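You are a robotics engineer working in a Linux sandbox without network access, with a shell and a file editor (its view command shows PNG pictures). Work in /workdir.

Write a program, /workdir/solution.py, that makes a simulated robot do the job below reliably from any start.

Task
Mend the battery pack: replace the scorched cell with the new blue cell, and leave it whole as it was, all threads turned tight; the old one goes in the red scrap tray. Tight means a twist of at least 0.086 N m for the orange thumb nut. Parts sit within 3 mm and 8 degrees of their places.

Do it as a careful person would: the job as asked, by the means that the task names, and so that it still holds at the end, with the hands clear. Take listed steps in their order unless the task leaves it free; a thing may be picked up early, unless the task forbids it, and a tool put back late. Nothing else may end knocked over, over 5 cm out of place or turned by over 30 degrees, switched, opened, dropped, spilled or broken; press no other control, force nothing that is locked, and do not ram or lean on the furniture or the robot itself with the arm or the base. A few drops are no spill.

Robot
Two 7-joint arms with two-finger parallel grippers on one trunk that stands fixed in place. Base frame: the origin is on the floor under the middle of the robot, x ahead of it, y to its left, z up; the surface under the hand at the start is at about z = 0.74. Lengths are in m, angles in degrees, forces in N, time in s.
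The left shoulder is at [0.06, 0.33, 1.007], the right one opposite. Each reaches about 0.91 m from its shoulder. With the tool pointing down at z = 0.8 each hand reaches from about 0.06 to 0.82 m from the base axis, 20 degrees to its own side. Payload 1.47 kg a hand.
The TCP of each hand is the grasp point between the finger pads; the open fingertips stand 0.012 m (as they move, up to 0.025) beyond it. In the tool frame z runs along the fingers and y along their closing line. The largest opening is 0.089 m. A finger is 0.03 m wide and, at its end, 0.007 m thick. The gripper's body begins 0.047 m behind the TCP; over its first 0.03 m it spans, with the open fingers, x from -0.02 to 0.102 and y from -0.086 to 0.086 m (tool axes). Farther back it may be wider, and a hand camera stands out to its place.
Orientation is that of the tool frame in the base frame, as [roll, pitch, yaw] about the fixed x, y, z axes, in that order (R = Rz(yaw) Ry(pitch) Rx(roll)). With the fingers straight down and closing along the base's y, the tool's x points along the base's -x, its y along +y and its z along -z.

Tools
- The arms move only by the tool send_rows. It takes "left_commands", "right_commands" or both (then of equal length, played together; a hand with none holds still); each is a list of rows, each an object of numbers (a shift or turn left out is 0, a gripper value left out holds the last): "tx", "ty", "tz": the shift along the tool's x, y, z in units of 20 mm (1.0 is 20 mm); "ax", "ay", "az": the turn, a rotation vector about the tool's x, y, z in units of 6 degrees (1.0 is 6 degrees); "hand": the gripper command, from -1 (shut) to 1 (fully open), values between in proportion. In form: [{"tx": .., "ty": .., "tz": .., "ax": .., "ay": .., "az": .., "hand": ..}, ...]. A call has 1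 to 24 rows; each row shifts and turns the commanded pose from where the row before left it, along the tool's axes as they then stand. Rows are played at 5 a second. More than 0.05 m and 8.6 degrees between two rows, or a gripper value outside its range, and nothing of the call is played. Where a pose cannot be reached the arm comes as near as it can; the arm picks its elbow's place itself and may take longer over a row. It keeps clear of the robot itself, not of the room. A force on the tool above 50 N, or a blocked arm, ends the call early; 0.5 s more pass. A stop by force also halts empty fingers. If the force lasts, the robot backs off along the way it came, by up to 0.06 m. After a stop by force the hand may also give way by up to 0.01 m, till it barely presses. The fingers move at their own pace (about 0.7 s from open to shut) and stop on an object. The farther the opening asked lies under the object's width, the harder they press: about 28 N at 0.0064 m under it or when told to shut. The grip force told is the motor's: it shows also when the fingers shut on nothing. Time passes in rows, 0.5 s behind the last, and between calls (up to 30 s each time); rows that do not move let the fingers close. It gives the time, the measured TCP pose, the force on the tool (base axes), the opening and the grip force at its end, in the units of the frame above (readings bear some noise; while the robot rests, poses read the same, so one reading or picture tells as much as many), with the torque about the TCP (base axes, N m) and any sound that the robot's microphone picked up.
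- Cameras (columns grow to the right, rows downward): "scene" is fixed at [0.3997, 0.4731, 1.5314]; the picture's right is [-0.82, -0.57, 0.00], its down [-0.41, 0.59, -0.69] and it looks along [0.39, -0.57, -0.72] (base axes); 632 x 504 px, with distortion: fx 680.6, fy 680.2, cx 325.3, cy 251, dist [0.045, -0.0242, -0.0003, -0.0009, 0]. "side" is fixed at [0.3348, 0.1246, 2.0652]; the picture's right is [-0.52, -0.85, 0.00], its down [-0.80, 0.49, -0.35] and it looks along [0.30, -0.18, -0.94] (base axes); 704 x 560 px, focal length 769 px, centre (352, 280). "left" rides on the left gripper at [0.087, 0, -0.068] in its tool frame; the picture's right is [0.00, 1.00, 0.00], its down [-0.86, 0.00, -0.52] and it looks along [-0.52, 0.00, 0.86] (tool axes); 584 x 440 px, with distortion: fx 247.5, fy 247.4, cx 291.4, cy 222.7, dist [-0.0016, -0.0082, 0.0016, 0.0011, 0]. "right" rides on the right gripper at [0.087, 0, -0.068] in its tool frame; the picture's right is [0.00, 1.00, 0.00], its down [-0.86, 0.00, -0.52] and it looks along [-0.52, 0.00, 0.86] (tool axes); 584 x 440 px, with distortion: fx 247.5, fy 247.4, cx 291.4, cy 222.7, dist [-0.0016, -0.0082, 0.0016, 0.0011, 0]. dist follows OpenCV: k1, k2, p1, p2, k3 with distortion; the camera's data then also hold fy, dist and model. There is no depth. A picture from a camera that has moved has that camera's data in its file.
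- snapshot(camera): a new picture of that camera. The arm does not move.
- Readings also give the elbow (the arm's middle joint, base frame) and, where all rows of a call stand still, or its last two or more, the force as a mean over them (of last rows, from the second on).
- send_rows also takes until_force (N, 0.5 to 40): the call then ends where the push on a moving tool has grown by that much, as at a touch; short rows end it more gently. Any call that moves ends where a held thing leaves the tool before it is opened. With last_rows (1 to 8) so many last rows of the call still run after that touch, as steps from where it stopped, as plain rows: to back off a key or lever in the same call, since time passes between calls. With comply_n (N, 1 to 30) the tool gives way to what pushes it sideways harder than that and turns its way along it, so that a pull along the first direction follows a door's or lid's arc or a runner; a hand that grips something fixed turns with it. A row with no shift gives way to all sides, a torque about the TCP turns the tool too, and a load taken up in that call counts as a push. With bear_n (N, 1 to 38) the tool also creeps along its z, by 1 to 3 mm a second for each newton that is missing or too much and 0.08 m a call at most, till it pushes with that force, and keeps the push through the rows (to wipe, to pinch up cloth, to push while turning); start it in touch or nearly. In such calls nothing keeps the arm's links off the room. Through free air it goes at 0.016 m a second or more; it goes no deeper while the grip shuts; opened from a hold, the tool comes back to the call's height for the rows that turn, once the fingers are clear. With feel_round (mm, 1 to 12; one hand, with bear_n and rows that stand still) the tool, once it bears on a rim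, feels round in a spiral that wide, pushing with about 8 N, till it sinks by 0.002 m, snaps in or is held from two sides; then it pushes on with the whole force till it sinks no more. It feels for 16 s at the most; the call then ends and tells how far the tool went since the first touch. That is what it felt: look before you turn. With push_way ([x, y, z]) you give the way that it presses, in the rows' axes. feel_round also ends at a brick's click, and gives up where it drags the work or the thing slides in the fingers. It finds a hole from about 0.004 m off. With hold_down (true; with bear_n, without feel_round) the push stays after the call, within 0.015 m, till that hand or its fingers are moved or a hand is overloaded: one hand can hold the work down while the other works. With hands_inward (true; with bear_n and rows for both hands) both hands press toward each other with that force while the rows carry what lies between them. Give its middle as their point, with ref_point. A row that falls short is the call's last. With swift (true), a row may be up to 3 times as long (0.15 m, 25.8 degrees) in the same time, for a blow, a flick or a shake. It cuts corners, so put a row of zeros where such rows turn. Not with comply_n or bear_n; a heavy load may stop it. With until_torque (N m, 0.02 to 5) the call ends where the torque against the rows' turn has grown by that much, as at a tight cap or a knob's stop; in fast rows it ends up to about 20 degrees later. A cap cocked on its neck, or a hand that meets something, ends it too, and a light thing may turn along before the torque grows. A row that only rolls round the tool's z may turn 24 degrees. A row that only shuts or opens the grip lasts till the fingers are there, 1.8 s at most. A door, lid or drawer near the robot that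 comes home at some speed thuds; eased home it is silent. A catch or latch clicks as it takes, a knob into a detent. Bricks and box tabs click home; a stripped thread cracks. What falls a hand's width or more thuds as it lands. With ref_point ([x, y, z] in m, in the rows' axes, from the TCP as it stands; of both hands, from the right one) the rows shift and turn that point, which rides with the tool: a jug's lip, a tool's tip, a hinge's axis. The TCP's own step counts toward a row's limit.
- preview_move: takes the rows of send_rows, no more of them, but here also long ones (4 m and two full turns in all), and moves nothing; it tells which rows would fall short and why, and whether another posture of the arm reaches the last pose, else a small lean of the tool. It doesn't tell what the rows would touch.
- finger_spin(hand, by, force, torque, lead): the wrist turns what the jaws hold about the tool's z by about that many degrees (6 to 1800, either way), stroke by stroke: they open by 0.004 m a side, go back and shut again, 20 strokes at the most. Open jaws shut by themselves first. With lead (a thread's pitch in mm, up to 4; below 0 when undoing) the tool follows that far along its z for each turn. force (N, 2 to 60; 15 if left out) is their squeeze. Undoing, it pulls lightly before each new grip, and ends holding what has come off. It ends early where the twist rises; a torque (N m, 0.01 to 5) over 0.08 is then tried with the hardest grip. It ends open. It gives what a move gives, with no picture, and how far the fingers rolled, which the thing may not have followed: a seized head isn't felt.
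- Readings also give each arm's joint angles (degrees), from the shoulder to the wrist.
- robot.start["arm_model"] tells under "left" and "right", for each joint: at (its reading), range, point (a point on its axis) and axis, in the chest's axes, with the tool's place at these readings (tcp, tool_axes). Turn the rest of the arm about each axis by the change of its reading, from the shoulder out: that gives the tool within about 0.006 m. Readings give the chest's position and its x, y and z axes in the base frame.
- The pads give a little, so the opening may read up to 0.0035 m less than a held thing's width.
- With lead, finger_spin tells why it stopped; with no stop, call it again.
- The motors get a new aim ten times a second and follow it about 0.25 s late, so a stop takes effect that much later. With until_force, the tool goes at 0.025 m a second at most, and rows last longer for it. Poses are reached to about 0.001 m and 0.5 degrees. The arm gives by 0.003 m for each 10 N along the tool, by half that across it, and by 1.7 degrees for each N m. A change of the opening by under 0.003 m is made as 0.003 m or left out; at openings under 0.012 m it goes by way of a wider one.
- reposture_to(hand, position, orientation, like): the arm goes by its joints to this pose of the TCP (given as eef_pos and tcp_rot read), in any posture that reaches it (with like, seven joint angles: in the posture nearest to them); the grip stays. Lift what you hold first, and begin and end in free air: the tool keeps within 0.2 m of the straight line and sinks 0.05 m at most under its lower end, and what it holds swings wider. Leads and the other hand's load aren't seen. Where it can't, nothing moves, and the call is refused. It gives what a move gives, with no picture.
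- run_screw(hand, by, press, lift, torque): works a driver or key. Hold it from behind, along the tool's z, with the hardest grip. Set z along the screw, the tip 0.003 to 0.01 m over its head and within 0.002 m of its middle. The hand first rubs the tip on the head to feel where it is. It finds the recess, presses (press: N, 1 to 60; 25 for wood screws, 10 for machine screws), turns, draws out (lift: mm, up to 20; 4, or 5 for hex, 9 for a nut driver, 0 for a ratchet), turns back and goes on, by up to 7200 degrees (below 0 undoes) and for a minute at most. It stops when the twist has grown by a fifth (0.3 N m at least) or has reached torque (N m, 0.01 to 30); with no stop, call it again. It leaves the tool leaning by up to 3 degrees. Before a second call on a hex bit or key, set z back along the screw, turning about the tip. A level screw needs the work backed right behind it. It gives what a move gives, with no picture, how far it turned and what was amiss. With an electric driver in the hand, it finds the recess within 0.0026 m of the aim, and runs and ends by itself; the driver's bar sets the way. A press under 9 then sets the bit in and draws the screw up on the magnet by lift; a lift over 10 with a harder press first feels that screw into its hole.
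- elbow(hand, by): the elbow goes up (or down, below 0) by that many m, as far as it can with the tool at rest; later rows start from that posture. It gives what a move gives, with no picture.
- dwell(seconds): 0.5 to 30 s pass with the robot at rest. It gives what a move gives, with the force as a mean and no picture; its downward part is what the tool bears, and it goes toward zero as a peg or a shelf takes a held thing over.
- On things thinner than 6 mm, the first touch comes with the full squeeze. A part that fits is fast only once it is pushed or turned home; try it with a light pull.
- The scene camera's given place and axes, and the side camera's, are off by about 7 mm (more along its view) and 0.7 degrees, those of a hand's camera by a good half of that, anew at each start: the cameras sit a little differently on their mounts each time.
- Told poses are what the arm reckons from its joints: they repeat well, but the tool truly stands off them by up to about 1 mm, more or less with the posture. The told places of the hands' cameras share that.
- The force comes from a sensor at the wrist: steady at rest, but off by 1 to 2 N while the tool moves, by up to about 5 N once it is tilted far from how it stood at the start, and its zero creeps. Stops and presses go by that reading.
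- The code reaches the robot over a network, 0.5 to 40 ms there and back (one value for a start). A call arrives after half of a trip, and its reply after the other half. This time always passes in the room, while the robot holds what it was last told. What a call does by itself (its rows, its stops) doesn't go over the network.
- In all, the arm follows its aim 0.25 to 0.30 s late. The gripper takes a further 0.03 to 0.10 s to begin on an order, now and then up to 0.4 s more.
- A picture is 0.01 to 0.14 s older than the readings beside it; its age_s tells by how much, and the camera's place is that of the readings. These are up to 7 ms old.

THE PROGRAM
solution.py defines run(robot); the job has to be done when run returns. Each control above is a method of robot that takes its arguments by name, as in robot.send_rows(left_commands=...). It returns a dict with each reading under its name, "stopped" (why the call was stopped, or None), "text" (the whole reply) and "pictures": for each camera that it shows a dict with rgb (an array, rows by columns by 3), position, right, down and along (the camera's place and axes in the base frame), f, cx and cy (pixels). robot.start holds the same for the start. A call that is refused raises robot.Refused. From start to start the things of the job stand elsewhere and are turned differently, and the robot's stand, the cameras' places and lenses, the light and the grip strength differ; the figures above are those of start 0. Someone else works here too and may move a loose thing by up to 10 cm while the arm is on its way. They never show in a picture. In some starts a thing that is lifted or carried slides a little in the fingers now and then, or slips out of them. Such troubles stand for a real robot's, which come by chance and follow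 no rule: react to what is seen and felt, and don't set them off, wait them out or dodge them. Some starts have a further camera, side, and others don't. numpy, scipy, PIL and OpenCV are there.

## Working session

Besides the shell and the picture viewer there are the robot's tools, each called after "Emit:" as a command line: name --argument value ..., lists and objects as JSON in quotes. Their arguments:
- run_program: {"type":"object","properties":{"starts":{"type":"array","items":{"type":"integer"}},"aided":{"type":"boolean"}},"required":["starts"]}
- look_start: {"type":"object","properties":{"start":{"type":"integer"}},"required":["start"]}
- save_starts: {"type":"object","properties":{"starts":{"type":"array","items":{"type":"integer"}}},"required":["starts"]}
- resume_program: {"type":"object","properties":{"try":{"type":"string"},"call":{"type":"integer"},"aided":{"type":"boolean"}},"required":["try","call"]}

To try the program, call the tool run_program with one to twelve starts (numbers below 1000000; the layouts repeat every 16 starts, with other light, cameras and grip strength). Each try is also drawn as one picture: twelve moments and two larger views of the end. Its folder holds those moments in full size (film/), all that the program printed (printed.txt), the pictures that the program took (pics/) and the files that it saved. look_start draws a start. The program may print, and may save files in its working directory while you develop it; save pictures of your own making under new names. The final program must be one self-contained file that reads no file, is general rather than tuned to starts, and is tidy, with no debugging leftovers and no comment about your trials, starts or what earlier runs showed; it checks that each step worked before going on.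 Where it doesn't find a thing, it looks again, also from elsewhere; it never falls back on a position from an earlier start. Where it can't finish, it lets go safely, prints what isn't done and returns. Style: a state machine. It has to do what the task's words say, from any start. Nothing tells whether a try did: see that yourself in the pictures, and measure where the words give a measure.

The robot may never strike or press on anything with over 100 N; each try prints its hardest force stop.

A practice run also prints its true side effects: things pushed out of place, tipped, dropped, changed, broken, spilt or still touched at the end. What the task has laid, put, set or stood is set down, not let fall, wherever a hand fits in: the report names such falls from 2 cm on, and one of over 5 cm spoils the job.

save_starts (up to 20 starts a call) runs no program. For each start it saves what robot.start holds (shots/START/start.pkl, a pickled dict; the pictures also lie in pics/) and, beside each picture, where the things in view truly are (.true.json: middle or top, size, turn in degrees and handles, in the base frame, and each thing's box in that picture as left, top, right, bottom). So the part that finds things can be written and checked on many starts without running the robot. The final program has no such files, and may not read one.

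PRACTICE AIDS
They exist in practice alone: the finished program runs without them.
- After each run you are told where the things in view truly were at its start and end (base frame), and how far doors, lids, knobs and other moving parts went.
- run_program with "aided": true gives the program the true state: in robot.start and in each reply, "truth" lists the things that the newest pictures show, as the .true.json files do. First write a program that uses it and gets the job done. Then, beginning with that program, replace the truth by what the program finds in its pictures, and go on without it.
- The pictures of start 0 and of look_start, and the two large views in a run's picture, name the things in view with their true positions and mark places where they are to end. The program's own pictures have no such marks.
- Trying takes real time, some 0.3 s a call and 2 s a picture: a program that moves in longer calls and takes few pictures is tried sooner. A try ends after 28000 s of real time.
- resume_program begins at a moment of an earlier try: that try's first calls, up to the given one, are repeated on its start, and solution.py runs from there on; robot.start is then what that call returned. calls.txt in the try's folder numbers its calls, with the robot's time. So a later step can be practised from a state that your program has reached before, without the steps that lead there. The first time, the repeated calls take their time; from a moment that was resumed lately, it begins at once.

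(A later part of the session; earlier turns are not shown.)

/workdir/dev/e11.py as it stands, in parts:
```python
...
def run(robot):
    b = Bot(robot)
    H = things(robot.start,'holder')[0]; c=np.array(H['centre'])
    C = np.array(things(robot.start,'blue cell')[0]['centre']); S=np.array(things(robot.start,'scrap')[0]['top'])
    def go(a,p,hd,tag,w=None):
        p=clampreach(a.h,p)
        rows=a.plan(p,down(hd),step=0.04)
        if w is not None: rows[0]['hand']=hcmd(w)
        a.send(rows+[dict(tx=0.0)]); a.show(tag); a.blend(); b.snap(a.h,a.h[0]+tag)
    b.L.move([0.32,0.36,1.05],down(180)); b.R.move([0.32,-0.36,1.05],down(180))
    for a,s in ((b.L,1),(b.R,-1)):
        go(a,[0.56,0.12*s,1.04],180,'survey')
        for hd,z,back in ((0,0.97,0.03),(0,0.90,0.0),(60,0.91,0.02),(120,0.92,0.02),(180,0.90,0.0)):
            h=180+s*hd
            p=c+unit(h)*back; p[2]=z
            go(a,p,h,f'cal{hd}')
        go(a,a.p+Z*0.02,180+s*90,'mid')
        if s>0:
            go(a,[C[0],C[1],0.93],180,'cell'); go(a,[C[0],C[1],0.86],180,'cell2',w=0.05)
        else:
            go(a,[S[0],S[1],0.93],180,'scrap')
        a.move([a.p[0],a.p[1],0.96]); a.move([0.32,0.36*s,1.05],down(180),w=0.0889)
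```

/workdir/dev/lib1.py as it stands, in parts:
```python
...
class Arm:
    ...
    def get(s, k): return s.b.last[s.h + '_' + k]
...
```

View /workdir/tmp/m.png

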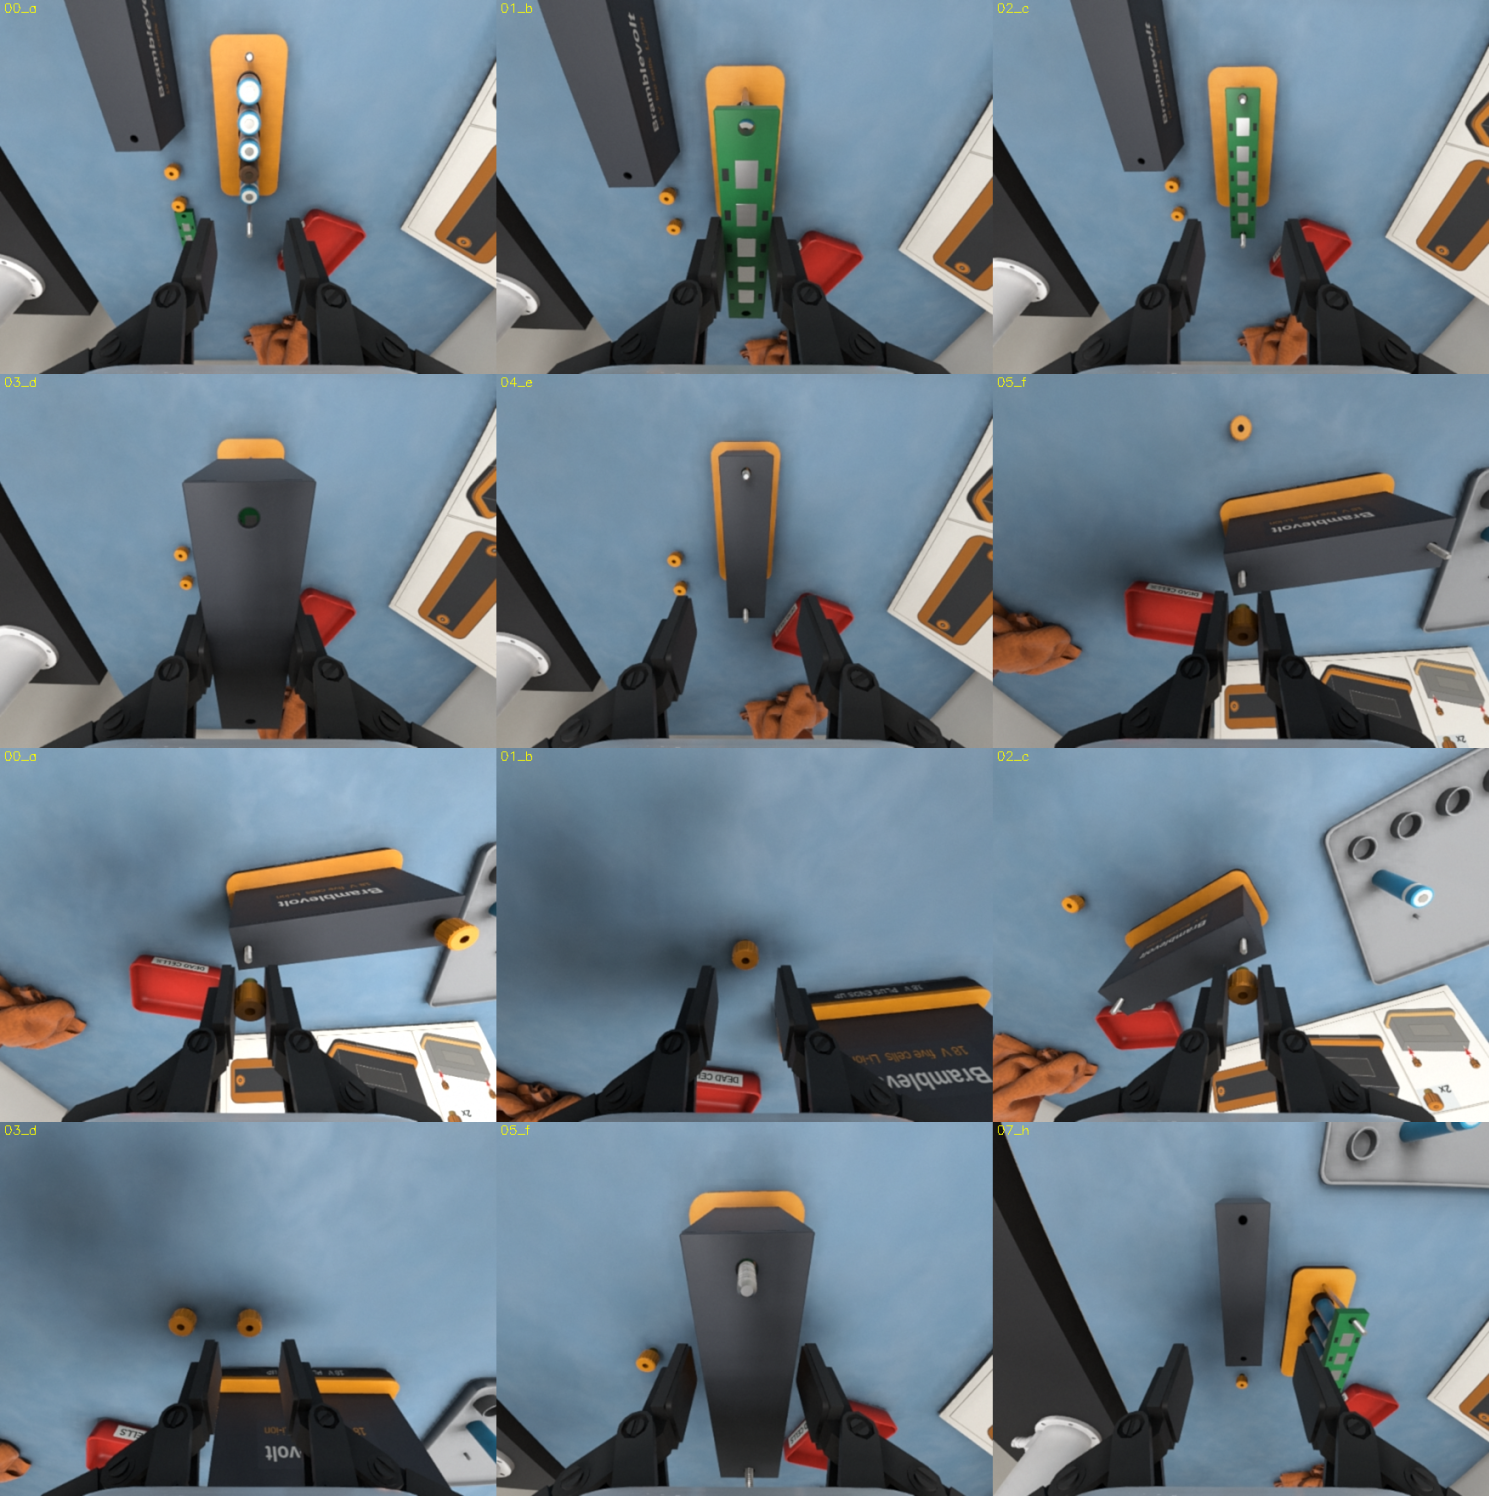

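```bash
mkdir -p /workdir/src; cd /workdir; cat > src/a_geometry.py <<'E'
"""Mend a battery pack: swap its scorched cell for the new one and close the pack again.

A state machine undoes the two thumb nuts, parks nuts, cover and contact board on the table,
stands the scorched cell in the scrap tray, fits the new cell and builds the pack up again.
Every part is found with the hand cameras, by fitting its known outline to colour edges, and
is looked at again just before it is gripped and just before it is set in place.

Lengths are in metres, angles in degrees; poses are 4 x 4 matrices in the base frame.
"""
from collections import namedtuple
from enum import Enum, auto

import cv2
import numpy as np
from scipy.spatial.transform import Rotation

# ------------------------------------------------------------------------------ dimensions

TABLE = 0.74
TRAY_FLOOR = 0.004          # both trays' floors, above the table
CARRY_LEVEL = 0.874         # whatever travels stays above this height, clear of the nuts
WORK_AREA = ((0.24, 0.94), (-0.56, 0.56))

# The pack, from the middle of its foot; x runs along the row of cells.
PLATE_TOP = 0.016
STUD_X = 0.067
STUD_TOP = 0.111
SOCKETS_X = (-0.046, -0.023, 0.0, 0.023, 0.046)
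THREAD_LENGTH = 0.005
THREAD_PITCH = 0.0008

MAX_OPENING = 0.0889
MAX_STRETCH = 0.636         # shoulder to wrist, with the elbow still a little bent

# -------------------------------------------------------------------------------- geometry

Box = namedtuple("Box", "pose low high")
Piece = namedtuple("Piece", "points colour")


def frame(position=(0.0, 0.0, 0.0), axes=np.eye(3)):
    pose = np.eye(4)
    pose[:3, :3], pose[:3, 3] = axes, position
    return pose


def turn(axis, angle):
    return frame(axes=Rotation.from_euler(axis, angle, degrees=True).as_matrix())


def raised(pose, height):
    return frame((0.0, 0.0, height)) @ pose


def nudged(pose, twist, axes=np.eye(3)):
    """The pose shifted and turned (radians) about its own origin, along the given axes."""
    spin = Rotation.from_rotvec(axes @ twist[3:]).as_matrix()
    return frame(pose[:3, 3] + axes @ twist[:3], spin @ pose[:3, :3])


def transform(pose, points):
    return np.asarray(points) @ pose[:3, :3].T + pose[:3, 3]


def inverse(pose):
    return np.linalg.inv(pose)


def apart(a, b):
    """Level distance between two poses."""
    return float(np.linalg.norm(a[:2, 3] - b[:2, 3]))


def angle_between(a, b):
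    return float(np.degrees(Rotation.from_matrix(a[:3, :3].T @ b[:3, :3]).magnitude()))


def yaw_of(pose):
    return float(np.degrees(np.arctan2(pose[1, 0], pose[0, 0])))


def hand_pose(position, heading, pitch=0.0):
    """Fingers down, the camera's side towards `heading` and lifted by `pitch`."""
    return frame(position) @ turn("z", heading) @ turn("x", 180.0) @ turn("y", pitch)


def prism(length, width, bottom, top, corner=0.0):
    """Corner points of an upright prism with rounded corners."""
    angles = np.radians(np.arange(3.75, 360.0, 7.5) if corner else [45.0, 135.0, 225.0, 315.0])
    cos, sin = np.cos(angles), np.sin(angles)
    ring = np.c_[np.sign(cos) * (length / 2 - corner) + corner * cos,
                 np.sign(sin) * (width / 2 - corner) + corner * sin]
    return np.vstack([np.c_[ring, np.full(len(ring), z)] for z in sorted({bottom, top})])


def rod(diameter, bottom, top):
    return prism(diameter, diameter, bottom, top, diameter / 2)


def block(length, width, bottom, top, x=0.0):
    return Box(np.eye(4), np.array([x - length / 2, -width / 2, bottom]),
               np.array([x + length / 2, width / 2, top]))


def placed(pose, boxes):
    return [Box(pose @ box.pose, box.low, box.high) for box in boxes]


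def fingertip(opening):
    """How far the fingertips stand beyond the TCP; they swing on links."""
    return float(np.sqrt(0.055 ** 2 - (opening / 2 - 0.009) ** 2) - 0.030)


def finger_boxes(opening):
    """The fingers and their links, in the tool frame."""
    inner, tip = opening / 2, fingertip(opening)
    half = [((-0.015, inner, -0.05), (0.015, inner + 0.007, tip)),
            ((-0.015, inner, -0.05), (0.015, inner + 0.015, tip - 0.013)),
            ((-0.021, inner, -0.07), (0.021, inner + 0.032, tip - 0.038)),
            ((-0.021, 0.010, -0.07), (0.021, 0.086, -0.036))]
    return [Box(turn("z", side), np.array(low), np.array(high))
            for side in (0.0, 180.0) for low, high in half]


def palm_box(front):
    return Box(np.eye(4), np.array([-0.04, -0.09, -0.25]), np.array([front, 0.09, -0.047]))


def box_distance(box, points):
    local = transform(inverse(box.pose), points)
    return np.linalg.norm(np.maximum(np.maximum(box.low - local, local - box.high), 0.0), axis=1)


def box_points(box, spacing=0.006):
    """Points spread through a box."""
    ticks = [np.linspace(low, high, int((high - low) / step) + 2)
             for low, high, step in zip(box.low, box.high, (spacing, spacing, 2 * spacing))]
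    return transform(box.pose, np.stack(np.meshgrid(*ticks), axis=-1).reshape(-1, 3))


# ---------------------------------------------------------------------------------- things

class Place(Enum):
    PACK = auto()
    TABLE = auto()
    HAND = auto()
    SCRAP = auto()


class Thing:
    """A thing's shape, from the middle of its foot, and what is known of where it is."""

    def __init__(self, name, size, pieces, grip_height=None, opening=None, seat=None):
        self.name = name
        self.length, self.width, self.height = size
        self.pieces = pieces            # convex pieces whose outlines show; the first is the body
        self.boxes = [block(self.length, self.width, 0.0, self.height)]
        self.grip_height = grip_height  # of the TCP above the foot
        self.opening = opening          # of the fingers on the way to it
        self.seat = None if seat is None else frame(seat)
        self.place = Place.TABLE if seat is None else Place.PACK
        self.pose = None

    @property
    def round(self):
        return self.length == self.width


def make_holder():
    holder = Thing("cell holder", (0.172, 0.072, PLATE_TOP),
                   [Piece(prism(0.172, 0.072, 0.013, PLATE_TOP, 0.0145), "orange")])
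    holder.boxes += [block(0.116, 0.022, PLATE_TOP, 0.081)]
    holder.boxes += [block(0.005, 0.005, PLATE_TOP, STUD_TOP, x) for x in (-STUD_X, STUD_X)]
    return holder


def make_nut(x):
    return Thing("thumb nut", (0.0179, 0.0179, 0.020), [Piece(rod(0.0179, 0.0083, 0.0194), "orange")],
                 grip_height=0.030, opening=0.034, seat=(x, 0.0, 0.096))


def make_cover():
    return Thing("cover", (0.156, 0.039, 0.080), [Piece(prism(0.156, 0.039, 0.0, 0.080), "dark")],
                 grip_height=0.074, opening=0.062, seat=(0.0, 0.0, PLATE_TOP))


def make_board():
    return Thing("contact board", (0.148, 0.026, 0.010),
                 [Piece(prism(0.148, 0.026, 0.0, 0.010), "green")],
                 grip_height=0.027, opening=0.046, seat=(0.0, 0.0, 0.081))


def make_cell(name, colour):
    pieces = [Piece(rod(0.0184, 0.0005, 0.0635), colour)]
    if colour == "blue":
        pieces.append(Piece(rod(0.0140, 0.0642, 0.0642), "grey"))
    return Thing(name, (0.0184, 0.0184, 0.065), pieces, grip_height=0.064, opening=0.040)


def make_scrap_tray():
    return Thing("scrap tray", (0.120, 0.090, 0.024),
                 [Piece(prism(0.120, 0.090, 0.0, 0.024, 0.012), "red")])

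E
cat > src/b_vision.py <<'E'

# ---------------------------------------------------------------------------------- vision

MAT_COLOUR = np.array([120.0, 155.0, 185.0], np.float32)    # pictures are balanced to this
MAP_STEP = 0.002
EDGE_NOISE = 0.6                                            # pixels

# How far a fit may move a pose: shifts along, then turns (radians) about, x, y and z.
ON_TABLE = np.array([0.05, 0.05, 1e-4, 1e-4, 1e-4, 0.3])
IN_FINGERS = np.array([0.004, 0.0008, 0.004, 0.008, 0.08, 0.008])
MOUNT_SLACK = np.array([0.006, 0.006, 0.006, 0.01, 0.01, 0.01])
POSTURE_SLACK = np.array([0.0004, 0.0004, 0.0004, 0.0006, 0.0006, 0.0006])


def colour_masks(image):
    red, green, blue = (image[..., i] + 2.0 for i in range(3))
    bright, cool = np.maximum(np.maximum(red, green), blue), np.log(blue / red)
    warm = (green > 0.46 * red) & (green < 1.06 * red)
    masks = {
        "orange": warm & (((red - blue > 70) & (cool < -0.3)) | ((red > 35) & (cool < -0.9))),
        "red": (red > 45) & (green <= 0.46 * red) & (blue < 0.55 * red),
        "green": (green > 1.3 * red) & (green > 1.15 * blue) & (green > 25),
        "blue": (cool > 0.66) & (green > 1.4 * red) & (blue > 0.95 * green) & (blue > 35),
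        "mat": (cool >= 0.26) & (cool <= 0.66) & (blue > green) & (bright > 78),
        "grey": np.abs(cool) < 0.3,
    }
    plain = ~(masks["orange"] | masks["red"] | masks["green"] | masks["blue"] | masks["mat"])
    masks["brown"] = plain & (cool < -0.1) & (bright < 150)
    masks["dark"] = plain & (cool >= -0.3) & (bright < 165)
    return masks


def filled(mask):
    """The convex hulls of a mask's patches, which takes in labels, pads and end caps."""
    closed = cv2.morphologyEx(mask.astype(np.uint8), cv2.MORPH_CLOSE, np.ones((5, 5), np.uint8))
    for contour in cv2.findContours(closed, cv2.RETR_EXTERNAL, cv2.CHAIN_APPROX_SIMPLE)[0]:
        cv2.fillConvexPoly(closed, cv2.convexHull(contour), 1)
    return closed > 0


def sample(image, pixels):
    """Interpolated values at a two-dimensional array of pixels."""
    return cv2.remap(image.astype(np.float32, copy=False), pixels.astype(np.float32), None,
                     cv2.INTER_LINEAR)


class View:
    """A hand camera's picture, undistorted and balanced, with the pose it was taken from."""

    def __init__(self, picture, tool, opening, mount):
        self.tool, self.mount = tool, mount
        self.focal = np.array([picture["f"], picture.get("fy", picture["f"])])
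        self.centre = np.array([picture["cx"], picture["cy"]])
        matrix = np.vstack([np.c_[np.diag(self.focal), self.centre], [0.0, 0.0, 1.0]])
        rgb = cv2.undistort(np.ascontiguousarray(picture["rgb"]), matrix,
                            np.array(picture.get("dist", np.zeros(5)), float))
        image = cv2.GaussianBlur(rgb.astype(np.float32), (0, 0), 0.7)
        self.image = image * (MAT_COLOUR / self.mat_colour(image))
        self.masks = colour_masks(self.image)
        self.hand = placed(tool, finger_boxes(opening) + [palm_box(0.04)])

    @staticmethod
    def mat_colour(image):
        pixels = image[::4, ::4].reshape(-1, 3)
        red, green, blue = pixels.T
        bluish = (blue > 1.12 * red) & (green > 1.05 * red) & (blue > 60)
        return np.median(pixels[bluish], axis=0) if bluish.sum() > 200 else MAT_COLOUR

    @property
    def camera(self):
        return self.tool @ self.mount

    def project(self, points, camera=None):
        local = transform(inverse(self.camera if camera is None else camera), points)
        return local[:, :2] / np.maximum(local[:, 2:], 0.005) * self.focal + self.centre

    def sees(self, points, blockers=(), margin=0.0015):
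        """Which points lie in the picture with neither the hand nor a blocker before them."""
        pixels = self.project(points)
        seen = np.all((pixels > 8) & (pixels < np.array(self.image.shape[1::-1]) - 9), axis=1)
        for box in [*self.hand, *blockers]:
            into = inverse(box.pose)
            eye = transform(into, self.camera[:3, 3])
            ray = transform(into, points[seen]) - eye + 1e-12
            a, b = (box.low - margin - eye) / ray, (box.high + margin - eye) / ray
            enter, leave = np.minimum(a, b).max(axis=1), np.maximum(a, b).min(axis=1)
            seen[seen] = (enter > leave) | (enter > 1.0) | (leave < 0.0)
        return seen

    def values(self, image, points):
        return sample(image, self.project(points)[None])[0]


def outline(view, camera, points, step=2.0):
    """Points along the silhouette of a convex body, with their outward normals in the picture."""
    pixels = view.project(points, camera).clip(-2000.0, 2500.0)
    first = cv2.convexHull(pixels.astype(np.float32), returnPoints=False)[:, 0]
    second = np.roll(first, -1)
    sides = pixels[second] - pixels[first]
    lengths = np.linalg.norm(sides, axis=1) + 1e-9
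    ends = np.r_[0.0, np.cumsum(lengths)]
    along = np.arange(0.0, ends[-1], step)
    side = np.searchsorted(ends, along, "right") - 1
    share = ((along - ends[side]) / lengths[side])[:, None]
    normals = np.c_[sides[side, 1], -sides[side, 0]] / lengths[side, None]
    return points[first[side]] * (1 - share) + points[second[side]] * share, normals


def edge_offsets(view, pixels, normals, colour, reach):
    """How far along each normal the colour ends, in pixels; NaN where it has no such edge."""
    steps = np.arange(-reach - 2.5, reach + 2.6, 0.5)
    lines = pixels[:, None] + steps[None, :, None] * normals[:, None]
    profile, inside = sample(view.image, lines), sample(view.masks[colour], lines) > 0.5
    change = profile[:, 4:-6] - profile[:, 6:-4]
    slope = change[..., 0] - change[..., 2] if colour == "orange" else np.linalg.norm(change, axis=2)
    steps = steps[5:-5]
    merit = slope * (inside[:, 1:-9] & ~inside[:, 9:-1]) * np.exp(-0.5 * (steps / reach) ** 2)
    rows, best = np.arange(len(pixels)), merit[:, 1:-1].argmax(axis=1) + 1
    before, peak, after = (slope[rows, best + k] for k in (-1, 0, 1))
    offsets = steps[best] + 0.25 * (before - after) / np.minimum(before - 2 * peak + after, -1e-6)
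    return np.where((merit[rows, best] > 4.0) & (peak >= before) & (peak >= after), offsets, np.nan)


def measure(view, camera, pieces, pose, blockers, reach):
    """Visible outline points, their offsets from the picture's edges, how a shift of each point
    changes its offset, and the share of the outline that is visible."""
    found, total = [], 0
    for piece in pieces:
        points, normals = outline(view, camera, transform(pose, piece.points))
        seen = view.sees(points, blockers)
        total += len(points)
        if seen.any():
            points, normals = points[seen], normals[seen]
            offsets = edge_offsets(view, view.project(points, camera), normals, piece.colour, reach)
            local, scaled = transform(inverse(camera), points), normals * view.focal
            slope = np.c_[scaled, -(scaled * local[:, :2]).sum(axis=1) / local[:, 2]] / local[:, 2:]
            found.append((points, offsets, slope @ camera[:3, :3].T))
    if not found:
        return np.zeros((0, 3)), np.zeros(0), np.zeros((0, 3)), 0.0
    points, offsets, slopes = (np.concatenate(column) for column in zip(*found))
    return points, offsets, slopes, len(points) / total


class Fit(namedtuple("Fit", "pose mount support visible")):
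    """A fitted pose; `support` is the least share, over the views, of visible outline that
    lies on an edge, and `visible` the share of the outline that the best view shows."""

    def holds(self, support=0.6, visible=0.2):
        return self.support >= support and self.visible >= visible


def fit(views, pieces, pose, slack, blockers=lambda pose: (), reach=8.0, axes=np.eye(3),
        calibrate=False):
    """Fit a pose, and with `calibrate` the camera's mount too, to the edges in the views."""
    spread = np.r_[slack, MOUNT_SLACK if calibrate else np.full(6, 1e-7),
                   np.tile(POSTURE_SLACK, len(views))]
    prior = np.diag((EDGE_NOISE / spread) ** 2)
    state = np.zeros(len(spread))

    def lever(points, slopes, about, along):
        return np.c_[slopes @ along, np.cross(points - about[:3, 3], slopes) @ along]

    for span in [*np.round(np.geomspace(reach, 2.0, 5)), 2.0]:
        trial, mount = nudged(pose, state[:6], axes), nudged(views[0].mount, state[6:12])
        jacobians, gaps, support, visible = [], [], [], []
        for i, view in enumerate(views):
            own = slice(12 + 6 * i, 18 + 6 * i)
            tool = nudged(view.tool, state[own])
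            camera = tool @ mount
            points, offsets, slopes, share = measure(view, camera, pieces, trial, blockers(trial), span)
            support.append(np.mean(np.abs(offsets) < 0.9) if len(offsets) else 0.0)
            visible.append(share)
            good = np.isfinite(offsets)
            points, slopes = points[good], slopes[good]
            jacobian = np.zeros((len(points), len(state)))
            jacobian[:, :6] = lever(points, slopes, trial, axes)
            jacobian[:, 6:12] = -lever(points, slopes, camera, tool[:3, :3])
            jacobian[:, own] = -lever(points, slopes, tool, np.eye(3))
            jacobians.append(jacobian)
            gaps.append(offsets[good])
        jacobian, gap, step = np.vstack(jacobians), np.concatenate(gaps), np.zeros(len(state))
        for width in np.geomspace(span, max(0.35, span / 6), 6):
            weighted = jacobian.T / (1 + ((gap - jacobian @ step) / width) ** 2)
            step = np.linalg.solve(weighted @ jacobian + prior, weighted @ gap - prior @ state)
        state += step
    return Fit(nudged(pose, state[:6], axes), nudged(views[0].mount, state[6:12]),
               min(support), max(visible))


def map_grid(area):
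    xs, ys = (np.arange(low, high, MAP_STEP) for low, high in area)
    return np.stack(np.meshgrid(xs, ys, indexing="ij"), axis=-1)


def evidence(view, scores, grid, height, blockers):
    """A picture of scores laid onto a level plane; 0 where the plane can't be seen."""
    points = np.c_[grid.reshape(-1, 2), np.full(grid[..., 0].size, height)]
    pixels = view.project(points).reshape(grid.shape).clip(-10.0, 2000.0)
    return sample(scores, pixels) * view.sees(points, blockers).reshape(grid.shape[:2])


def footprint_kernel(length, width, yaw, is_round, rim=0.006):
    """Weights that reward a footprint full of evidence and a rim free of it."""
    half = int((np.hypot(length, width) / 2 + 2 * rim) / MAP_STEP)
    offsets = np.moveaxis(np.mgrid[-half:half + 1, -half:half + 1], 0, -1) * MAP_STEP
    local = offsets @ turn("z", yaw)[:2, :2]
    if is_round:
        outside = np.linalg.norm(local, axis=-1) - width / 2
    else:
        outside = (np.abs(local) - (length / 2, width / 2)).max(axis=-1)
    body, around = outside < 0.0, (outside > MAP_STEP) & (outside < MAP_STEP + rim)
    return (body / body.sum() - 0.7 * around / around.sum()).astype(np.float32)


def guesses(view, thing, area, blockers, count=4):
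    """The likeliest poses of an upright thing on the table, from its colour seen from above."""
    body = thing.pieces[0]
    mask = view.masks[body.colour]
    scores = np.where(filled(mask) if body.colour in ("blue", "green", "red") else mask, 1.0, -1.0)
    if len(thing.boxes) > 1:        # the holder's plate may lie behind its own load
        scores[~mask & ~view.masks["mat"]] = 0.0
    grid = map_grid(area)
    bottom, top = body.points[:, 2].min(), body.points[:, 2].max()
    plan = np.minimum(*(evidence(view, scores, grid, TABLE + bottom + share * (top - bottom), blockers)
                        for share in (0.1, 0.9)))
    yaws = [0.0] if thing.round else np.arange(-180.0, 0.0, 5.0)
    match = np.stack([cv2.filter2D(plan, -1, footprint_kernel(thing.length, thing.width, yaw, thing.round))
                      for yaw in yaws])
    best, poses = match.max(axis=0), []
    while len(poses) < count and best.max() > 0.45:
        i, j = np.unravel_index(best.argmax(), best.shape)
        poses.append(frame((*grid[i, j], TABLE)) @ turn("z", yaws[match[:, i, j].argmax()]))
        best[np.linalg.norm(grid - grid[i, j], axis=-1) < thing.width / 2] = 0.0
    return poses

E
cat > dev/tv.py <<'E'
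import sys,pickle,glob,time
exec(open('/workdir/src/a_geometry.py').read()+open('/workdir/src/b_vision.py').read())
np.set_printoptions(precision=2, suppress=True, linewidth=170)
def nominal(p,tool):
    U,_,V=np.linalg.svd(np.array([p['right'],p['down'],p['along']]).T); return inverse(tool)@frame(p['position'],U@V)
NOM=frame((0.087,0,-0.068),np.array([[0,1,0],[-0.856,0,-0.517],[-0.517,0,0.856]]).T/1.0)
def load(f,mount=None,camaxes=False):
    D=pickle.load(open(f,'rb')); h,p=list(D['pictures'].items())[0]; S=D['state']
    tool=frame(S[h+'_eef_pos'],Rotation.from_euler('xyz',S[h+'_tcp_rot'],degrees=True).as_matrix())
    if camaxes: tool[:3,:3]=(tool@nominal(p,tool))[:3,:3]@NOM[:3,:3].T
    v=View(p,tool,S[h+'_gripper_width'],NOM if mount is None else mount); v.truth=D.get('truth',[]); v.h=h; v.tag=D['tag']; v.S=S; v.raw=p['rgb']
    return v
def true_pose(v,name,k=0):
    t=[t for t in v.truth if name in t['name'] and 'centre' in t]
    if len(t)<=k: return None
    t=t[k]; return frame((*t['centre'][:2],t['foot_top_z'][0]))@turn('z',t['yaw'])
H=make_holder(); N=[make_nut(x) for x in (-STUD_X,STUD_X)]; C=make_cover()
PACK=H.pieces+[Piece(transform(n.seat,n.pieces[0].points),'orange') for n in N]
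def pack_block(T): return placed(T,[block(0.156,0.039,0.016,0.096)])
def calib(start,h,camaxes=False,sel=None):
    V=[load(f,camaxes=camaxes) for f in sorted(glob.glob(f'/workdir/runs/014_start{start}/snap*_{h}*.pkl')) if 'cal' in f or 'mid' in f or 'survey' in f]
    T0=true_pose(V[1],'holder')
    if sel: V=[V[i] for i in sel]
    F=fit(V,PACK,T0,ON_TABLE,pack_block,reach=14,calibrate=True)
    for v in V: v.mount=F.mount
    F=fit(V,PACK,F.pose,ON_TABLE,pack_block,reach=4,calibrate=True)
    for v in V: v.mount=F.mount
    return V,F,T0
if __name__=='__main__':
  for ca in (False,True):
    E=[]
    for s in (0,4,5,8,10,12):
        for h in 'lr':
            t=time.time(); V,F,T0=calib(s,h,ca); t=time.time()-t
            S=[fit([v],H.pieces,F.pose,ON_TABLE,pack_block,reach=4) for v in V[1:]]
            e=np.array([np.r_[(f.pose-F.pose)[:2,3]*1e3,yaw_of(f.pose)-yaw_of(F.pose)] for f in S]); E.append(e)
            print(s,h,(F.mount-NOM)[:3,3]*1e3,(F.pose-T0)[:2,3]*1e3,'%.2f sup %.2f vis %.2f t %.1f'%(yaw_of(F.pose)-yaw_of(T0),F.support,F.visible,t),'single max',abs(e).max(0),np.array([f.support for f in S]),np.array([f.visible for f in S]))
    print('rms',np.sqrt((np.vstack(E)**2).mean(0)))
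E
python dev/tv.py
```

```text
0 l [-1.36  0.93  6.93] [-0.19 -0.43] -0.46 sup 0.71 vis 0.91 t 0.4 single max [0.41 0.46 0.19] [0.75 0.71 0.82 0.87 0.81 0.81] [0.5  0.47 0.87 0.46 0.46 0.55]
0 r [ 5.28 -2.97 -4.83] [-0.2  -0.17] -0.21 sup 0.69 vis 0.71 t 0.4 single max [0.41 0.21 0.25] [0.78 0.83 0.67 0.9  0.7  0.85] [0.55 0.47 0.48 0.59 0.47 0.56]
4 l [-3.19 -0.7  -3.43] [ 0.44 -0.04] -0.17 sup 0.67 vis 0.71 t 0.4 single max [0.3  0.18 0.12] [0.75 0.73 0.8  0.79 0.77 0.69] [0.47 0.46 0.58 0.56 0.46 0.56]
4 r [-2.04  4.06  3.56] [0.44 0.09] -0.42 sup 0.71 vis 0.72 t 0.3 single max [0.17 0.25 0.06] [0.7  0.79 0.88 0.88 0.85 0.83] [0.51 0.5  0.47 0.37 0.46 0.44]
5 l [ 3.1  -0.81 -7.11] [-0.23 -0.48] 0.16 sup 0.66 vis 0.71 t 0.4 single max [0.23 0.26 0.11] [0.97 0.85 0.9  0.72 0.85 0.82] [0.47 0.46 0.57 0.58 0.46 0.57]
5 r [ 0.04  0.43 -2.21] [-0.22  0.22] 0.34 sup 0.68 vis 0.71 t 0.4 single max [0.45 0.25 0.18] [0.82 0.72 0.85 0.93 0.79 0.85] [0.47 0.46 0.58 0.54 0.46 0.55]
8 l [-0.9  -2.4  -7.77] [0.19 0.17] -0.07 sup 0.60 vis 0.71 t 0.3 single max [0.24 0.2  0.24] [0.78 0.78 0.8  0.64 0.7  0.66] [0.47 0.46 0.58 0.57 0.46 0.56]
8 r [ 3.27 -0.26  0.53] [ 0.   -0.78] 0.02 sup 0.67 vis 0.71 t 0.3 single max [0.19 0.28 0.25] [0.72 0.78 0.88 0.77 0.72 0.83] [0.47 0.47 0.57 0.58 0.47 0.57]
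10 l [-1.    2.53 -0.93] [ 0.   -0.47] 0.25 sup 0.75 vis 0.92 t 0.4 single max [0.3  0.34 0.24] [0.8  0.81 0.86 0.87 0.74 0.8 ] [0.47 0.46 0.57 0.57 0.46 0.88]
10 r [-4.36  0.49  5.09] [ 0.12 -0.89] 0.44 sup 0.70 vis 0.90 t 0.4 single max [0.28 0.37 0.14] [0.85 0.79 0.93 0.87 0.79 0.86] [0.47 0.47 0.58 0.57 0.47 0.86]
12 l [ 0.5   2.75 -4.65] [-0.33  0.57] 0.17 sup 0.64 vis 0.91 t 0.4 single max [0.22 0.27 0.08] [0.8  0.85 0.84 0.79 0.73 0.75] [0.47 0.46 0.57 0.58 0.47 0.88]
12 r [-0.83 -1.57 -0.59] [0.11 0.42] 0.12 sup 0.64 vis 0.91 t 0.3 single max [0.22 0.24 0.17] [0.8  0.79 0.83 0.87 0.71 0.75] [0.47 0.47 0.57 0.57 0.47 0.87]
rms [0.16 0.16 0.1 ]
0 l [-1.38  0.9   6.94] [-0.09 -0.37] -0.43 sup 0.71 vis 0.91 t 0.4 single max [0.2  0.4  0.14] [0.84 0.81 0.81 0.9  0.82 0.83] [0.51 0.47 0.87 0.46 0.46 0.55]
0 r [ 5.32 -2.77 -4.82] [-0.2  -0.05] -0.22 sup 0.66 vis 0.71 t 0.3 single max [0.42 0.22 0.22] [0.75 0.79 0.74 0.88 0.74 0.83] [0.56 0.47 0.48 0.59 0.47 0.56]
4 l [-3.35 -0.75 -3.48] [0.46 0.09] -0.14 sup 0.66 vis 0.71 t 0.3 single max [0.16 0.15 0.08] [0.78 0.78 0.81 0.81 0.81 0.68] [0.47 0.46 0.58 0.56 0.46 0.56]
4 r [-1.91  3.93  3.64] [0.44 0.28] -0.33 sup 0.74 vis 0.72 t 0.3 single max [0.09 0.17 0.05] [0.78 0.75 0.84 0.86 0.86 0.9 ] [0.51 0.5  0.47 0.37 0.46 0.44]
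5 l [ 3.07 -1.05 -7.14] [-0.3  -0.45] 0.26 sup 0.71 vis 0.71 t 0.4 single max [0.13 0.15 0.08] [0.91 0.86 0.9  0.8  0.88 0.82] [0.47 0.46 0.57 0.58 0.46 0.57]
5 r [ 0.08  0.19 -2.19] [-0.31  0.27] 0.39 sup 0.69 vis 0.71 t 0.4 single max [0.4  0.23 0.17] [0.82 0.82 0.84 0.98 0.79 0.86] [0.47 0.46 0.58 0.54 0.46 0.55]
8 l [-1.09 -2.02 -7.86] [0.21 0.26] -0.27 sup 0.59 vis 0.71 t 0.4 single max [0.24 0.14 0.22] [0.79 0.74 0.8  0.7  0.7  0.64] [0.47 0.46 0.58 0.57 0.46 0.56]
8 r [ 3.32 -0.06  0.56] [ 0.07 -0.68] 0.02 sup 0.67 vis 0.71 t 0.5 single max [0.19 0.22 0.26] [0.83 0.79 0.83 0.72 0.73 0.82] [0.47 0.47 0.57 0.58 0.47 0.57]
10 l [-1.02  2.61 -0.93] [-0.01 -0.44] 0.19 sup 0.75 vis 0.92 t 0.4 single max [0.24 0.23 0.18] [0.75 0.77 0.83 0.87 0.73 0.76] [0.47 0.46 0.57 0.57 0.46 0.88]
10 r [-4.37  0.6   5.05] [ 0.1  -0.83] 0.38 sup 0.66 vis 0.90 t 0.4 single max [0.2  0.36 0.16] [0.86 0.76 0.9  0.81 0.79 0.85] [0.47 0.47 0.57 0.57 0.47 0.86]
12 l [ 0.39  2.95 -4.63] [-0.54  0.65] 0.19 sup 0.65 vis 0.91 t 0.4 single max [0.11 0.2  0.11] [0.78 0.86 0.94 0.75 0.74 0.75] [0.47 0.46 0.57 0.58 0.47 0.88]
12 r [-0.82 -1.53 -0.47] [-0.06  0.46] 0.07 sup 0.62 vis 0.91 t 0.4 single max [0.19 0.24 0.15] [0.76 0.79 0.82 0.79 0.75 0.76] [0.47 0.47 0.57 0.57 0.47 0.87]
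rms [0.14 0.14 0.09]
```

```bash
cd /workdir; python - <<'E'
s=open('src/b_vision.py').read()
old=s[s.index("    steps = steps[5:-5]\n"):s.index("def measure(")]
new='''    before, peak, after, steps = slope[:, :-2], slope[:, 1:-1], slope[:, 2:], steps[6:-6]
    edge = (peak > 5.0) & (peak >= before) & (peak >= after) & inside[:, 2:-10] & ~inside[:, 10:-2]
    offsets = steps + 0.25 * (before - after) / np.minimum(before - 2 * peak + after, -1e-6)
    best = np.argmax(edge * peak * np.exp(-0.5 * (steps / reach) ** 2), axis=1)
    return np.where(edge, offsets, np.nan)[np.arange(len(pixels)), best]


'''
open('src/b_vision.py','w').write(s.replace(old,new))
E
cat > dev/td.py <<'E'
exec(open('/workdir/dev/tv.py').read().split("if __name__")[0])
CELL=make_cell('new','blue'); SC=make_scrap_tray()
def det(v,th,blk,own=lambda T:[],slack=ON_TABLE,reach=10):
    out=[]
    for g in guesses(v,th,WORK_AREA,blk):
        f=fit([v],th.pieces,g,slack,lambda T:blk+own(T),reach=reach); out.append(f)
    return out
def rep(name,fs,T0):
    return name+' '+' | '.join('%s d%.1f s%.2f v%.2f'%('OK' if f.holds() else 'x',apart(f.pose,T0)*1e3,f.support,f.visible) for f in fs)
for s in (0,4,5,8,10,12):
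    for h in 'lr':
        V,F,T0=calib(s,h)
        fs=sorted(glob.glob(f'/workdir/runs/014_start{s}/snap*_{h}*.pkl'))
        v=load(fs[0]); t=time.time()
        print(s,h,'cal sup %.2f'%F.support,rep('uncal pack',det(v,H,[],pack_block,ON_TABLE+[0,0,0.005,0,0,0]),T0),'%.1fs'%(time.time()-t))
        for f in [fs[0],fs[2]]+fs[7:]:
            v=load(f,F.mount); blk=placed(F.pose,H.boxes)+pack_block(F.pose); o=[]
            for th,n in ((CELL,'blue cell'),(SC,'scrap')):
                T=true_pose(v,n)
                o.append(rep(n,det(v,th,blk,slack=ON_TABLE+[0,0,0.002*(th is CELL),0,0,0]),T if T is not None else np.eye(4)))
            o.append(rep('nut',det(v,N[0],blk+placed(F.pose@N[0].seat,N[0].boxes)+placed(F.pose@N[1].seat,N[0].boxes)),T0))
            print('    ',v.tag,' ;; '.join(o))
E
time python dev/td.py
```

```text
0 l cal sup 0.87 uncal pack OK d1.7 s0.99 v0.53 | x d303.7 s0.00 v0.57 | x d89.8 s0.11 v0.86 | x d60.5 s0.17 v0.87 0.9s
     lsurvey blue cell x d3.8 s0.53 v1.00 ;; scrap x d834.1 s0.51 v0.98 | x d862.7 s0.17 v1.00 | x d844.6 s0.13 v0.66 | x d696.8 s0.00 v0.30 ;; nut 
     lcal0 blue cell OK d5.8 s0.69 v1.00 | OK d6.7 s0.67 v1.00 ;; scrap x d22.5 s0.53 v0.48 ;; nut 
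     lcell blue cell x d1.2 s0.45 v1.00 ;; scrap  ;; nut 
     lcell2 blue cell x d1.9 s0.53 v1.00 ;; scrap  ;; nut 
0 r cal sup 0.91 uncal pack x d491.5 s0.22 v0.58 | x d525.1 s0.39 v0.44 | x d427.5 s0.34 v0.56 | x d520.1 s0.11 v0.57 0.8s
     rsurvey blue cell x d9.0 s0.58 v1.00 ;; scrap x d1.1 s0.52 v0.85 | x d48.8 s0.19 v0.73 | x d44.8 s0.09 v1.00 ;; nut x d461.6 s0.42 v1.00 | x d428.3 s0.50 v1.00 | x d428.9 s0.24 v1.00 | x d413.3 s0.20 v1.00
     rcal0 blue cell x d8.8 s0.59 v1.00 ;; scrap OK d22.3 s0.73 v0.41 | x d208.3 s0.00 v0.06 ;; nut 
     rscrap blue cell  ;; scrap OK d1.1 s0.62 v1.00 | x d52.4 s0.13 v1.00 | x d49.2 s0.06 v1.00 ;; nut x d428.8 s0.41 v1.00 | x d411.7 s0.00 v1.00 | x d429.5 s0.19 v1.00 | x d456.7 s0.21 v1.00
4 l cal sup 0.91 uncal pack x d491.8 s0.42 v0.38 | OK d4.3 s0.96 v0.50 | x d437.8 s0.13 v0.36 | x d441.1 s0.15 v0.38 0.7s
     lsurvey blue cell  ;; scrap x d0.8 s0.36 v1.00 | x d32.3 s0.17 v1.00 | x d32.3 s0.22 v0.81 | x d146.8 s0.00 v0.34 ;; nut x d423.1 s0.42 v1.00 | x d426.1 s0.19 v1.00 | x d279.3 s0.44 v1.00 | x d481.3 s0.29 v0.88
     lcal0 blue cell x d300.5 s0.00 v0.28 ;; scrap OK d2.8 s0.79 v0.78 | x d25.7 s0.45 v0.80 | x d30.0 s0.47 v0.71 ;; nut x d216.4 s0.31 v1.00 | x d205.3 s0.36 v1.00 | x d202.9 s0.15 v1.00 | x d250.2 s0.38 v1.00
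     lcell blue cell OK d0.3 s0.63 v1.00 ;; scrap x d13.9 s0.36 v0.75 | x d47.4 s0.25 v0.65 | x d49.9 s0.06 v0.58 ;; nut 
     lcell2 blue cell OK d0.4 s0.66 v1.00 ;; scrap x d6.0 s0.37 v0.38 | x d30.1 s0.32 v0.37 ;; nut 
4 r cal sup 0.89 uncal pack x d503.3 s0.26 v0.58 | x d488.6 s0.19 v0.52 | x d577.8 s0.12 v0.78 | x d695.7 s0.12 v0.42 0.8s
     rsurvey blue cell  ;; scrap x d2.1 s0.49 v1.00 | x d35.2 s0.12 v1.00 | x d52.3 s0.14 v0.86 ;; nut x d542.3 s0.12 v1.00 | x d138.2 s0.00 v1.00 | x d541.9 s0.27 v1.00 | x d505.2 s0.27 v1.00
     rcal0 blue cell OK d2.0 s0.79 v0.50 ;; scrap x d0.7 s0.54 v1.00 | x d36.4 s0.21 v0.92 | x d30.5 s0.14 v0.81 | x d127.2 s0.00 v0.29 ;; nut x d210.9 s0.20 v1.00 | x d316.5 s0.38 v1.00 | x d209.9 s0.29 v1.00 | x d211.3 s0.20 v1.00
     rscrap blue cell  ;; scrap x d0.5 s0.58 v1.00 | x d38.2 s0.15 v1.00 | x d41.4 s0.15 v0.89 ;; nut x d325.0 s0.48 v1.00 | x d308.6 s0.48 v1.00 | x d278.6 s0.48 v1.00 | x d293.9 s0.48 v1.00
5 l cal sup 0.89 uncal pack OK d3.3 s1.00 v0.57 0.6s
     lsurvey blue cell x d350.5 s0.00 v0.23 ;; scrap x d2.3 s0.50 v0.96 | x d37.7 s0.23 v0.75 | x d45.7 s0.19 v1.00 | x d220.4 s0.00 v0.34 ;; nut x d432.1 s0.45 v1.00 | x d432.2 s0.45 v1.00 | x d422.4 s0.06 v0.74 | x d432.2 s0.45 v1.00
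     lcal0 blue cell  ;; scrap x d1.6 s0.51 v0.99 | x d38.1 s0.22 v0.75 | x d51.1 s0.22 v0.70 ;; nut 
     lcell blue cell x d1.2 s0.38 v1.00 ;; scrap  ;; nut x d326.1 s0.32 v0.79 | x d326.9 s0.28 v1.00 | x d333.4 s0.36 v0.88 | x d324.3 s0.44 v0.67
     lcell2 blue cell x d2.2 s0.45 v1.00 ;; scrap  ;; nut 
5 r cal sup 0.88 uncal pack x d503.7 s0.25 v0.58 | x d452.7 s0.40 v0.57 | OK d1.9 s0.98 v0.56 | x d493.1 s0.17 v0.57 0.7s
     rsurvey blue cell OK d9.5 s0.93 v0.59 | x d264.1 s0.00 v0.30 ;; scrap OK d1.8 s0.60 v1.00 | x d43.4 s0.16 v1.00 | x d51.7 s0.12 v1.00 ;; nut x d488.5 s0.40 v1.00 | x d449.3 s0.14 v1.00 | x d618.1 s0.20 v1.00 | x d432.7 s0.53 v1.00
     rcal0 blue cell x d184.4 s0.00 v0.26 ;; scrap x d0.7 s0.53 v0.99 | x d29.9 s0.10 v0.78 | x d43.8 s0.25 v0.72 ;; nut x d296.7 s0.40 v0.68 | OK d310.8 s0.62 v0.59 | x d299.8 s0.33 v0.68
     rscrap blue cell  ;; scrap OK d0.9 s0.75 v1.00 | x d32.8 s0.17 v1.00 | x d34.0 s0.18 v1.00 | x d187.6 s0.00 v0.15 ;; nut x d326.3 s0.23 v1.00 | x d308.5 s0.32 v1.00 | x d432.7 s0.45 v1.00 | x d419.6 s0.06 v1.00
8 l cal sup 0.78 uncal pack OK d2.4 s1.00 v0.47 0.7s
     lsurvey blue cell x d812.1 s0.00 v0.10 ;; scrap x d3.2 s0.45 v1.00 | x d34.7 s0.14 v1.00 | x d25.7 s0.22 v0.92 ;; nut x d434.1 s0.57 v0.84 | x d330.0 s0.38 v1.00 | x d319.3 s0.50 v1.00 | x d323.9 s0.38 v1.00
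     lcal0 blue cell OK d7.4 s0.74 v0.73 | OK d12.3 s0.65 v0.56 | x d315.4 s0.00 v0.22 ;; scrap x d0.9 s0.58 v0.91 | x d34.0 s0.12 v1.00 | x d30.1 s0.24 v0.88 ;; nut 
     lcell blue cell  ;; scrap  ;; nut x d325.9 s0.36 v0.85 | x d321.5 s0.27 v1.00 | x d315.5 s0.33 v0.72
     lcell2 blue cell x d2.3 s0.45 v1.00 ;; scrap  ;; nut 
8 r cal sup 0.88 uncal pack x d504.8 s0.33 v0.58 | OK d3.4 s1.00 v0.60 | x d465.9 s0.28 v0.51 | x d660.7 s0.11 v0.32 0.8s
     rsurvey blue cell  ;; scrap x d5.9 s0.46 v1.00 | x d44.7 s0.18 v1.00 | x d35.0 s0.11 v1.00 ;; nut x d534.8 s0.12 v1.00 | x d453.9 s0.20 v1.00 | x d499.6 s0.27 v1.00 | x d559.6 s0.39 v1.00
     rcal0 blue cell OK d4.3 s0.91 v0.60 | x d325.0 s0.00 v0.28 | OK d10.5 s0.75 v0.51 ;; scrap x d3.8 s0.55 v0.92 | x d33.2 s0.12 v1.00 | x d30.0 s0.22 v0.87 ;; nut x d267.4 s0.30 v1.00 | x d282.5 s0.25 v1.00 | x d275.3 s0.17 v1.00 | x d267.9 s0.25 v1.00
     rscrap blue cell  ;; scrap OK d0.8 s0.70 v1.00 | x d36.6 s0.19 v1.00 | x d27.8 s0.20 v1.00 ;; nut x d382.9 s0.40 v1.00 | x d343.1 s0.53 v0.71 | x d346.4 s0.40 v1.00 | x d376.4 s0.45 v1.00
10 l cal sup 0.95 uncal pack OK d5.7 s1.00 v0.61 | x d10.2 s0.53 v0.60 | OK d9.4 s0.61 v0.61 0.7s
     lsurvey blue cell  ;; scrap OK d4.9 s0.93 v0.57 | x d34.3 s0.29 v0.75 ;; nut x d435.5 s0.50 v1.00 | x d317.6 s0.33 v0.50 | x d424.0 s0.33 v1.00 | x d429.1 s0.39 v1.00
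     lcal0 blue cell OK d8.0 s0.70 v1.00 | OK d8.2 s0.71 v1.00 ;; scrap x d11.2 s0.49 v0.63 ;; nut 
     lcell blue cell x d1.6 s0.49 v1.00 ;; scrap  ;; nut x d345.3 s0.26 v1.00 | x d356.2 s0.37 v1.00 | x d335.0 s0.19 v1.00 | x d333.2 s0.31 v1.00
     lcell2 blue cell x d1.4 s0.52 v1.00 ;; scrap  ;; nut x d355.5 s0.24 v0.66 | x d355.3 s0.24 v0.66 | x d358.1 s0.27 v0.67 | x d363.1 s0.23 v0.67
10 r cal sup 0.93 uncal pack x d461.6 s0.40 v0.33 | OK d4.3 s1.00 v0.43 | OK d4.3 s1.00 v0.43 | x d456.2 s0.25 v0.32 0.7s
     rsurvey blue cell x d3.0 s0.60 v1.00 ;; scrap x d5.0 s0.34 v1.00 | x d32.3 s0.20 v1.00 | x d29.4 s0.21 v1.00 ;; nut x d397.7 s0.31 v1.00 | x d400.3 s0.21 v1.00 | x d377.6 s0.38 v1.00 | x d398.8 s0.42 v1.00
     rcal0 blue cell OK d6.2 s0.66 v0.81 | OK d5.7 s0.69 v0.81 ;; scrap x d11.5 s0.50 v0.62 | x d297.3 s0.00 v0.31 | x d417.2 s0.00 v0.33 ;; nut x d344.2 s0.36 v1.00 | x d341.6 s0.36 v1.00 | x d348.7 s0.28 v0.82 | x d341.6 s0.36 v1.00
     rscrap blue cell  ;; scrap OK d3.3 s0.68 v1.00 | x d29.1 s0.19 v1.00 | x d34.4 s0.19 v1.00 ;; nut x d423.0 s0.45 v1.00 | x d406.1 s0.56 v0.82 | x d400.0 s0.41 v1.00 | x d409.9 s0.41 v1.00
12 l cal sup 0.92 uncal pack OK d2.3 s1.00 v0.58 0.6s
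     lsurvey blue cell  ;; scrap x d702.4 s0.55 v0.58 | x d705.1 s0.37 v0.53 ;; nut x d458.2 s0.37 v1.00 | x d374.1 s0.44 v1.00 | x d382.1 s0.33 v1.00 | x d453.6 s0.37 v1.00
     lcal0 blue cell x d4.3 s0.36 v0.95 ;; scrap x d12.0 s0.53 v0.62 | x d32.8 s0.26 v0.85 ;; nut x d270.7 s0.44 v0.70
     lcell blue cell x d0.8 s0.46 v1.00 | x d428.1 s0.00 v0.22 ;; scrap  ;; nut 
     lcell2 blue cell x d0.8 s0.49 v1.00 ;; scrap  ;; nut 
12 r cal sup 0.86 uncal pack x d476.0 s0.44 v0.35 | x d439.0 s0.09 v0.44 | x d469.5 s0.21 v0.32 | x d445.3 s0.46 v0.38 0.7s
     rsurvey blue cell x d3.8 s0.22 v1.00 ;; scrap x d1.5 s0.50 v1.00 | x d50.7 s0.15 v1.00 | x d39.3 s0.12 v0.92 ;; nut x d409.7 s0.50 v1.00 | x d345.8 s0.41 v1.00 | x d412.8 s0.15 v1.00 | x d337.7 s0.35 v1.00
     rcal0 blue cell x d3.9 s0.55 v0.72 | x d3.8 s0.60 v0.73 ;; scrap x d1.3 s0.60 v0.70 | x d38.2 s0.20 v0.93 | x d37.6 s0.18 v0.58 ;; nut x d272.6 s0.35 v1.00
     rscrap blue cell  ;; scrap OK d1.5 s0.61 v1.00 | x d31.2 s0.19 v1.00 | x d41.5 s0.17 v1.00 ;; nut OK d343.8 s0.86 v1.00 | x d418.1 s0.39 v1.00 | x d333.4 s0.41 v1.00 | x d374.8 s0.55 v1.00
real	1m8.754s
user	1m57.018s
sys	0m0.435s
```

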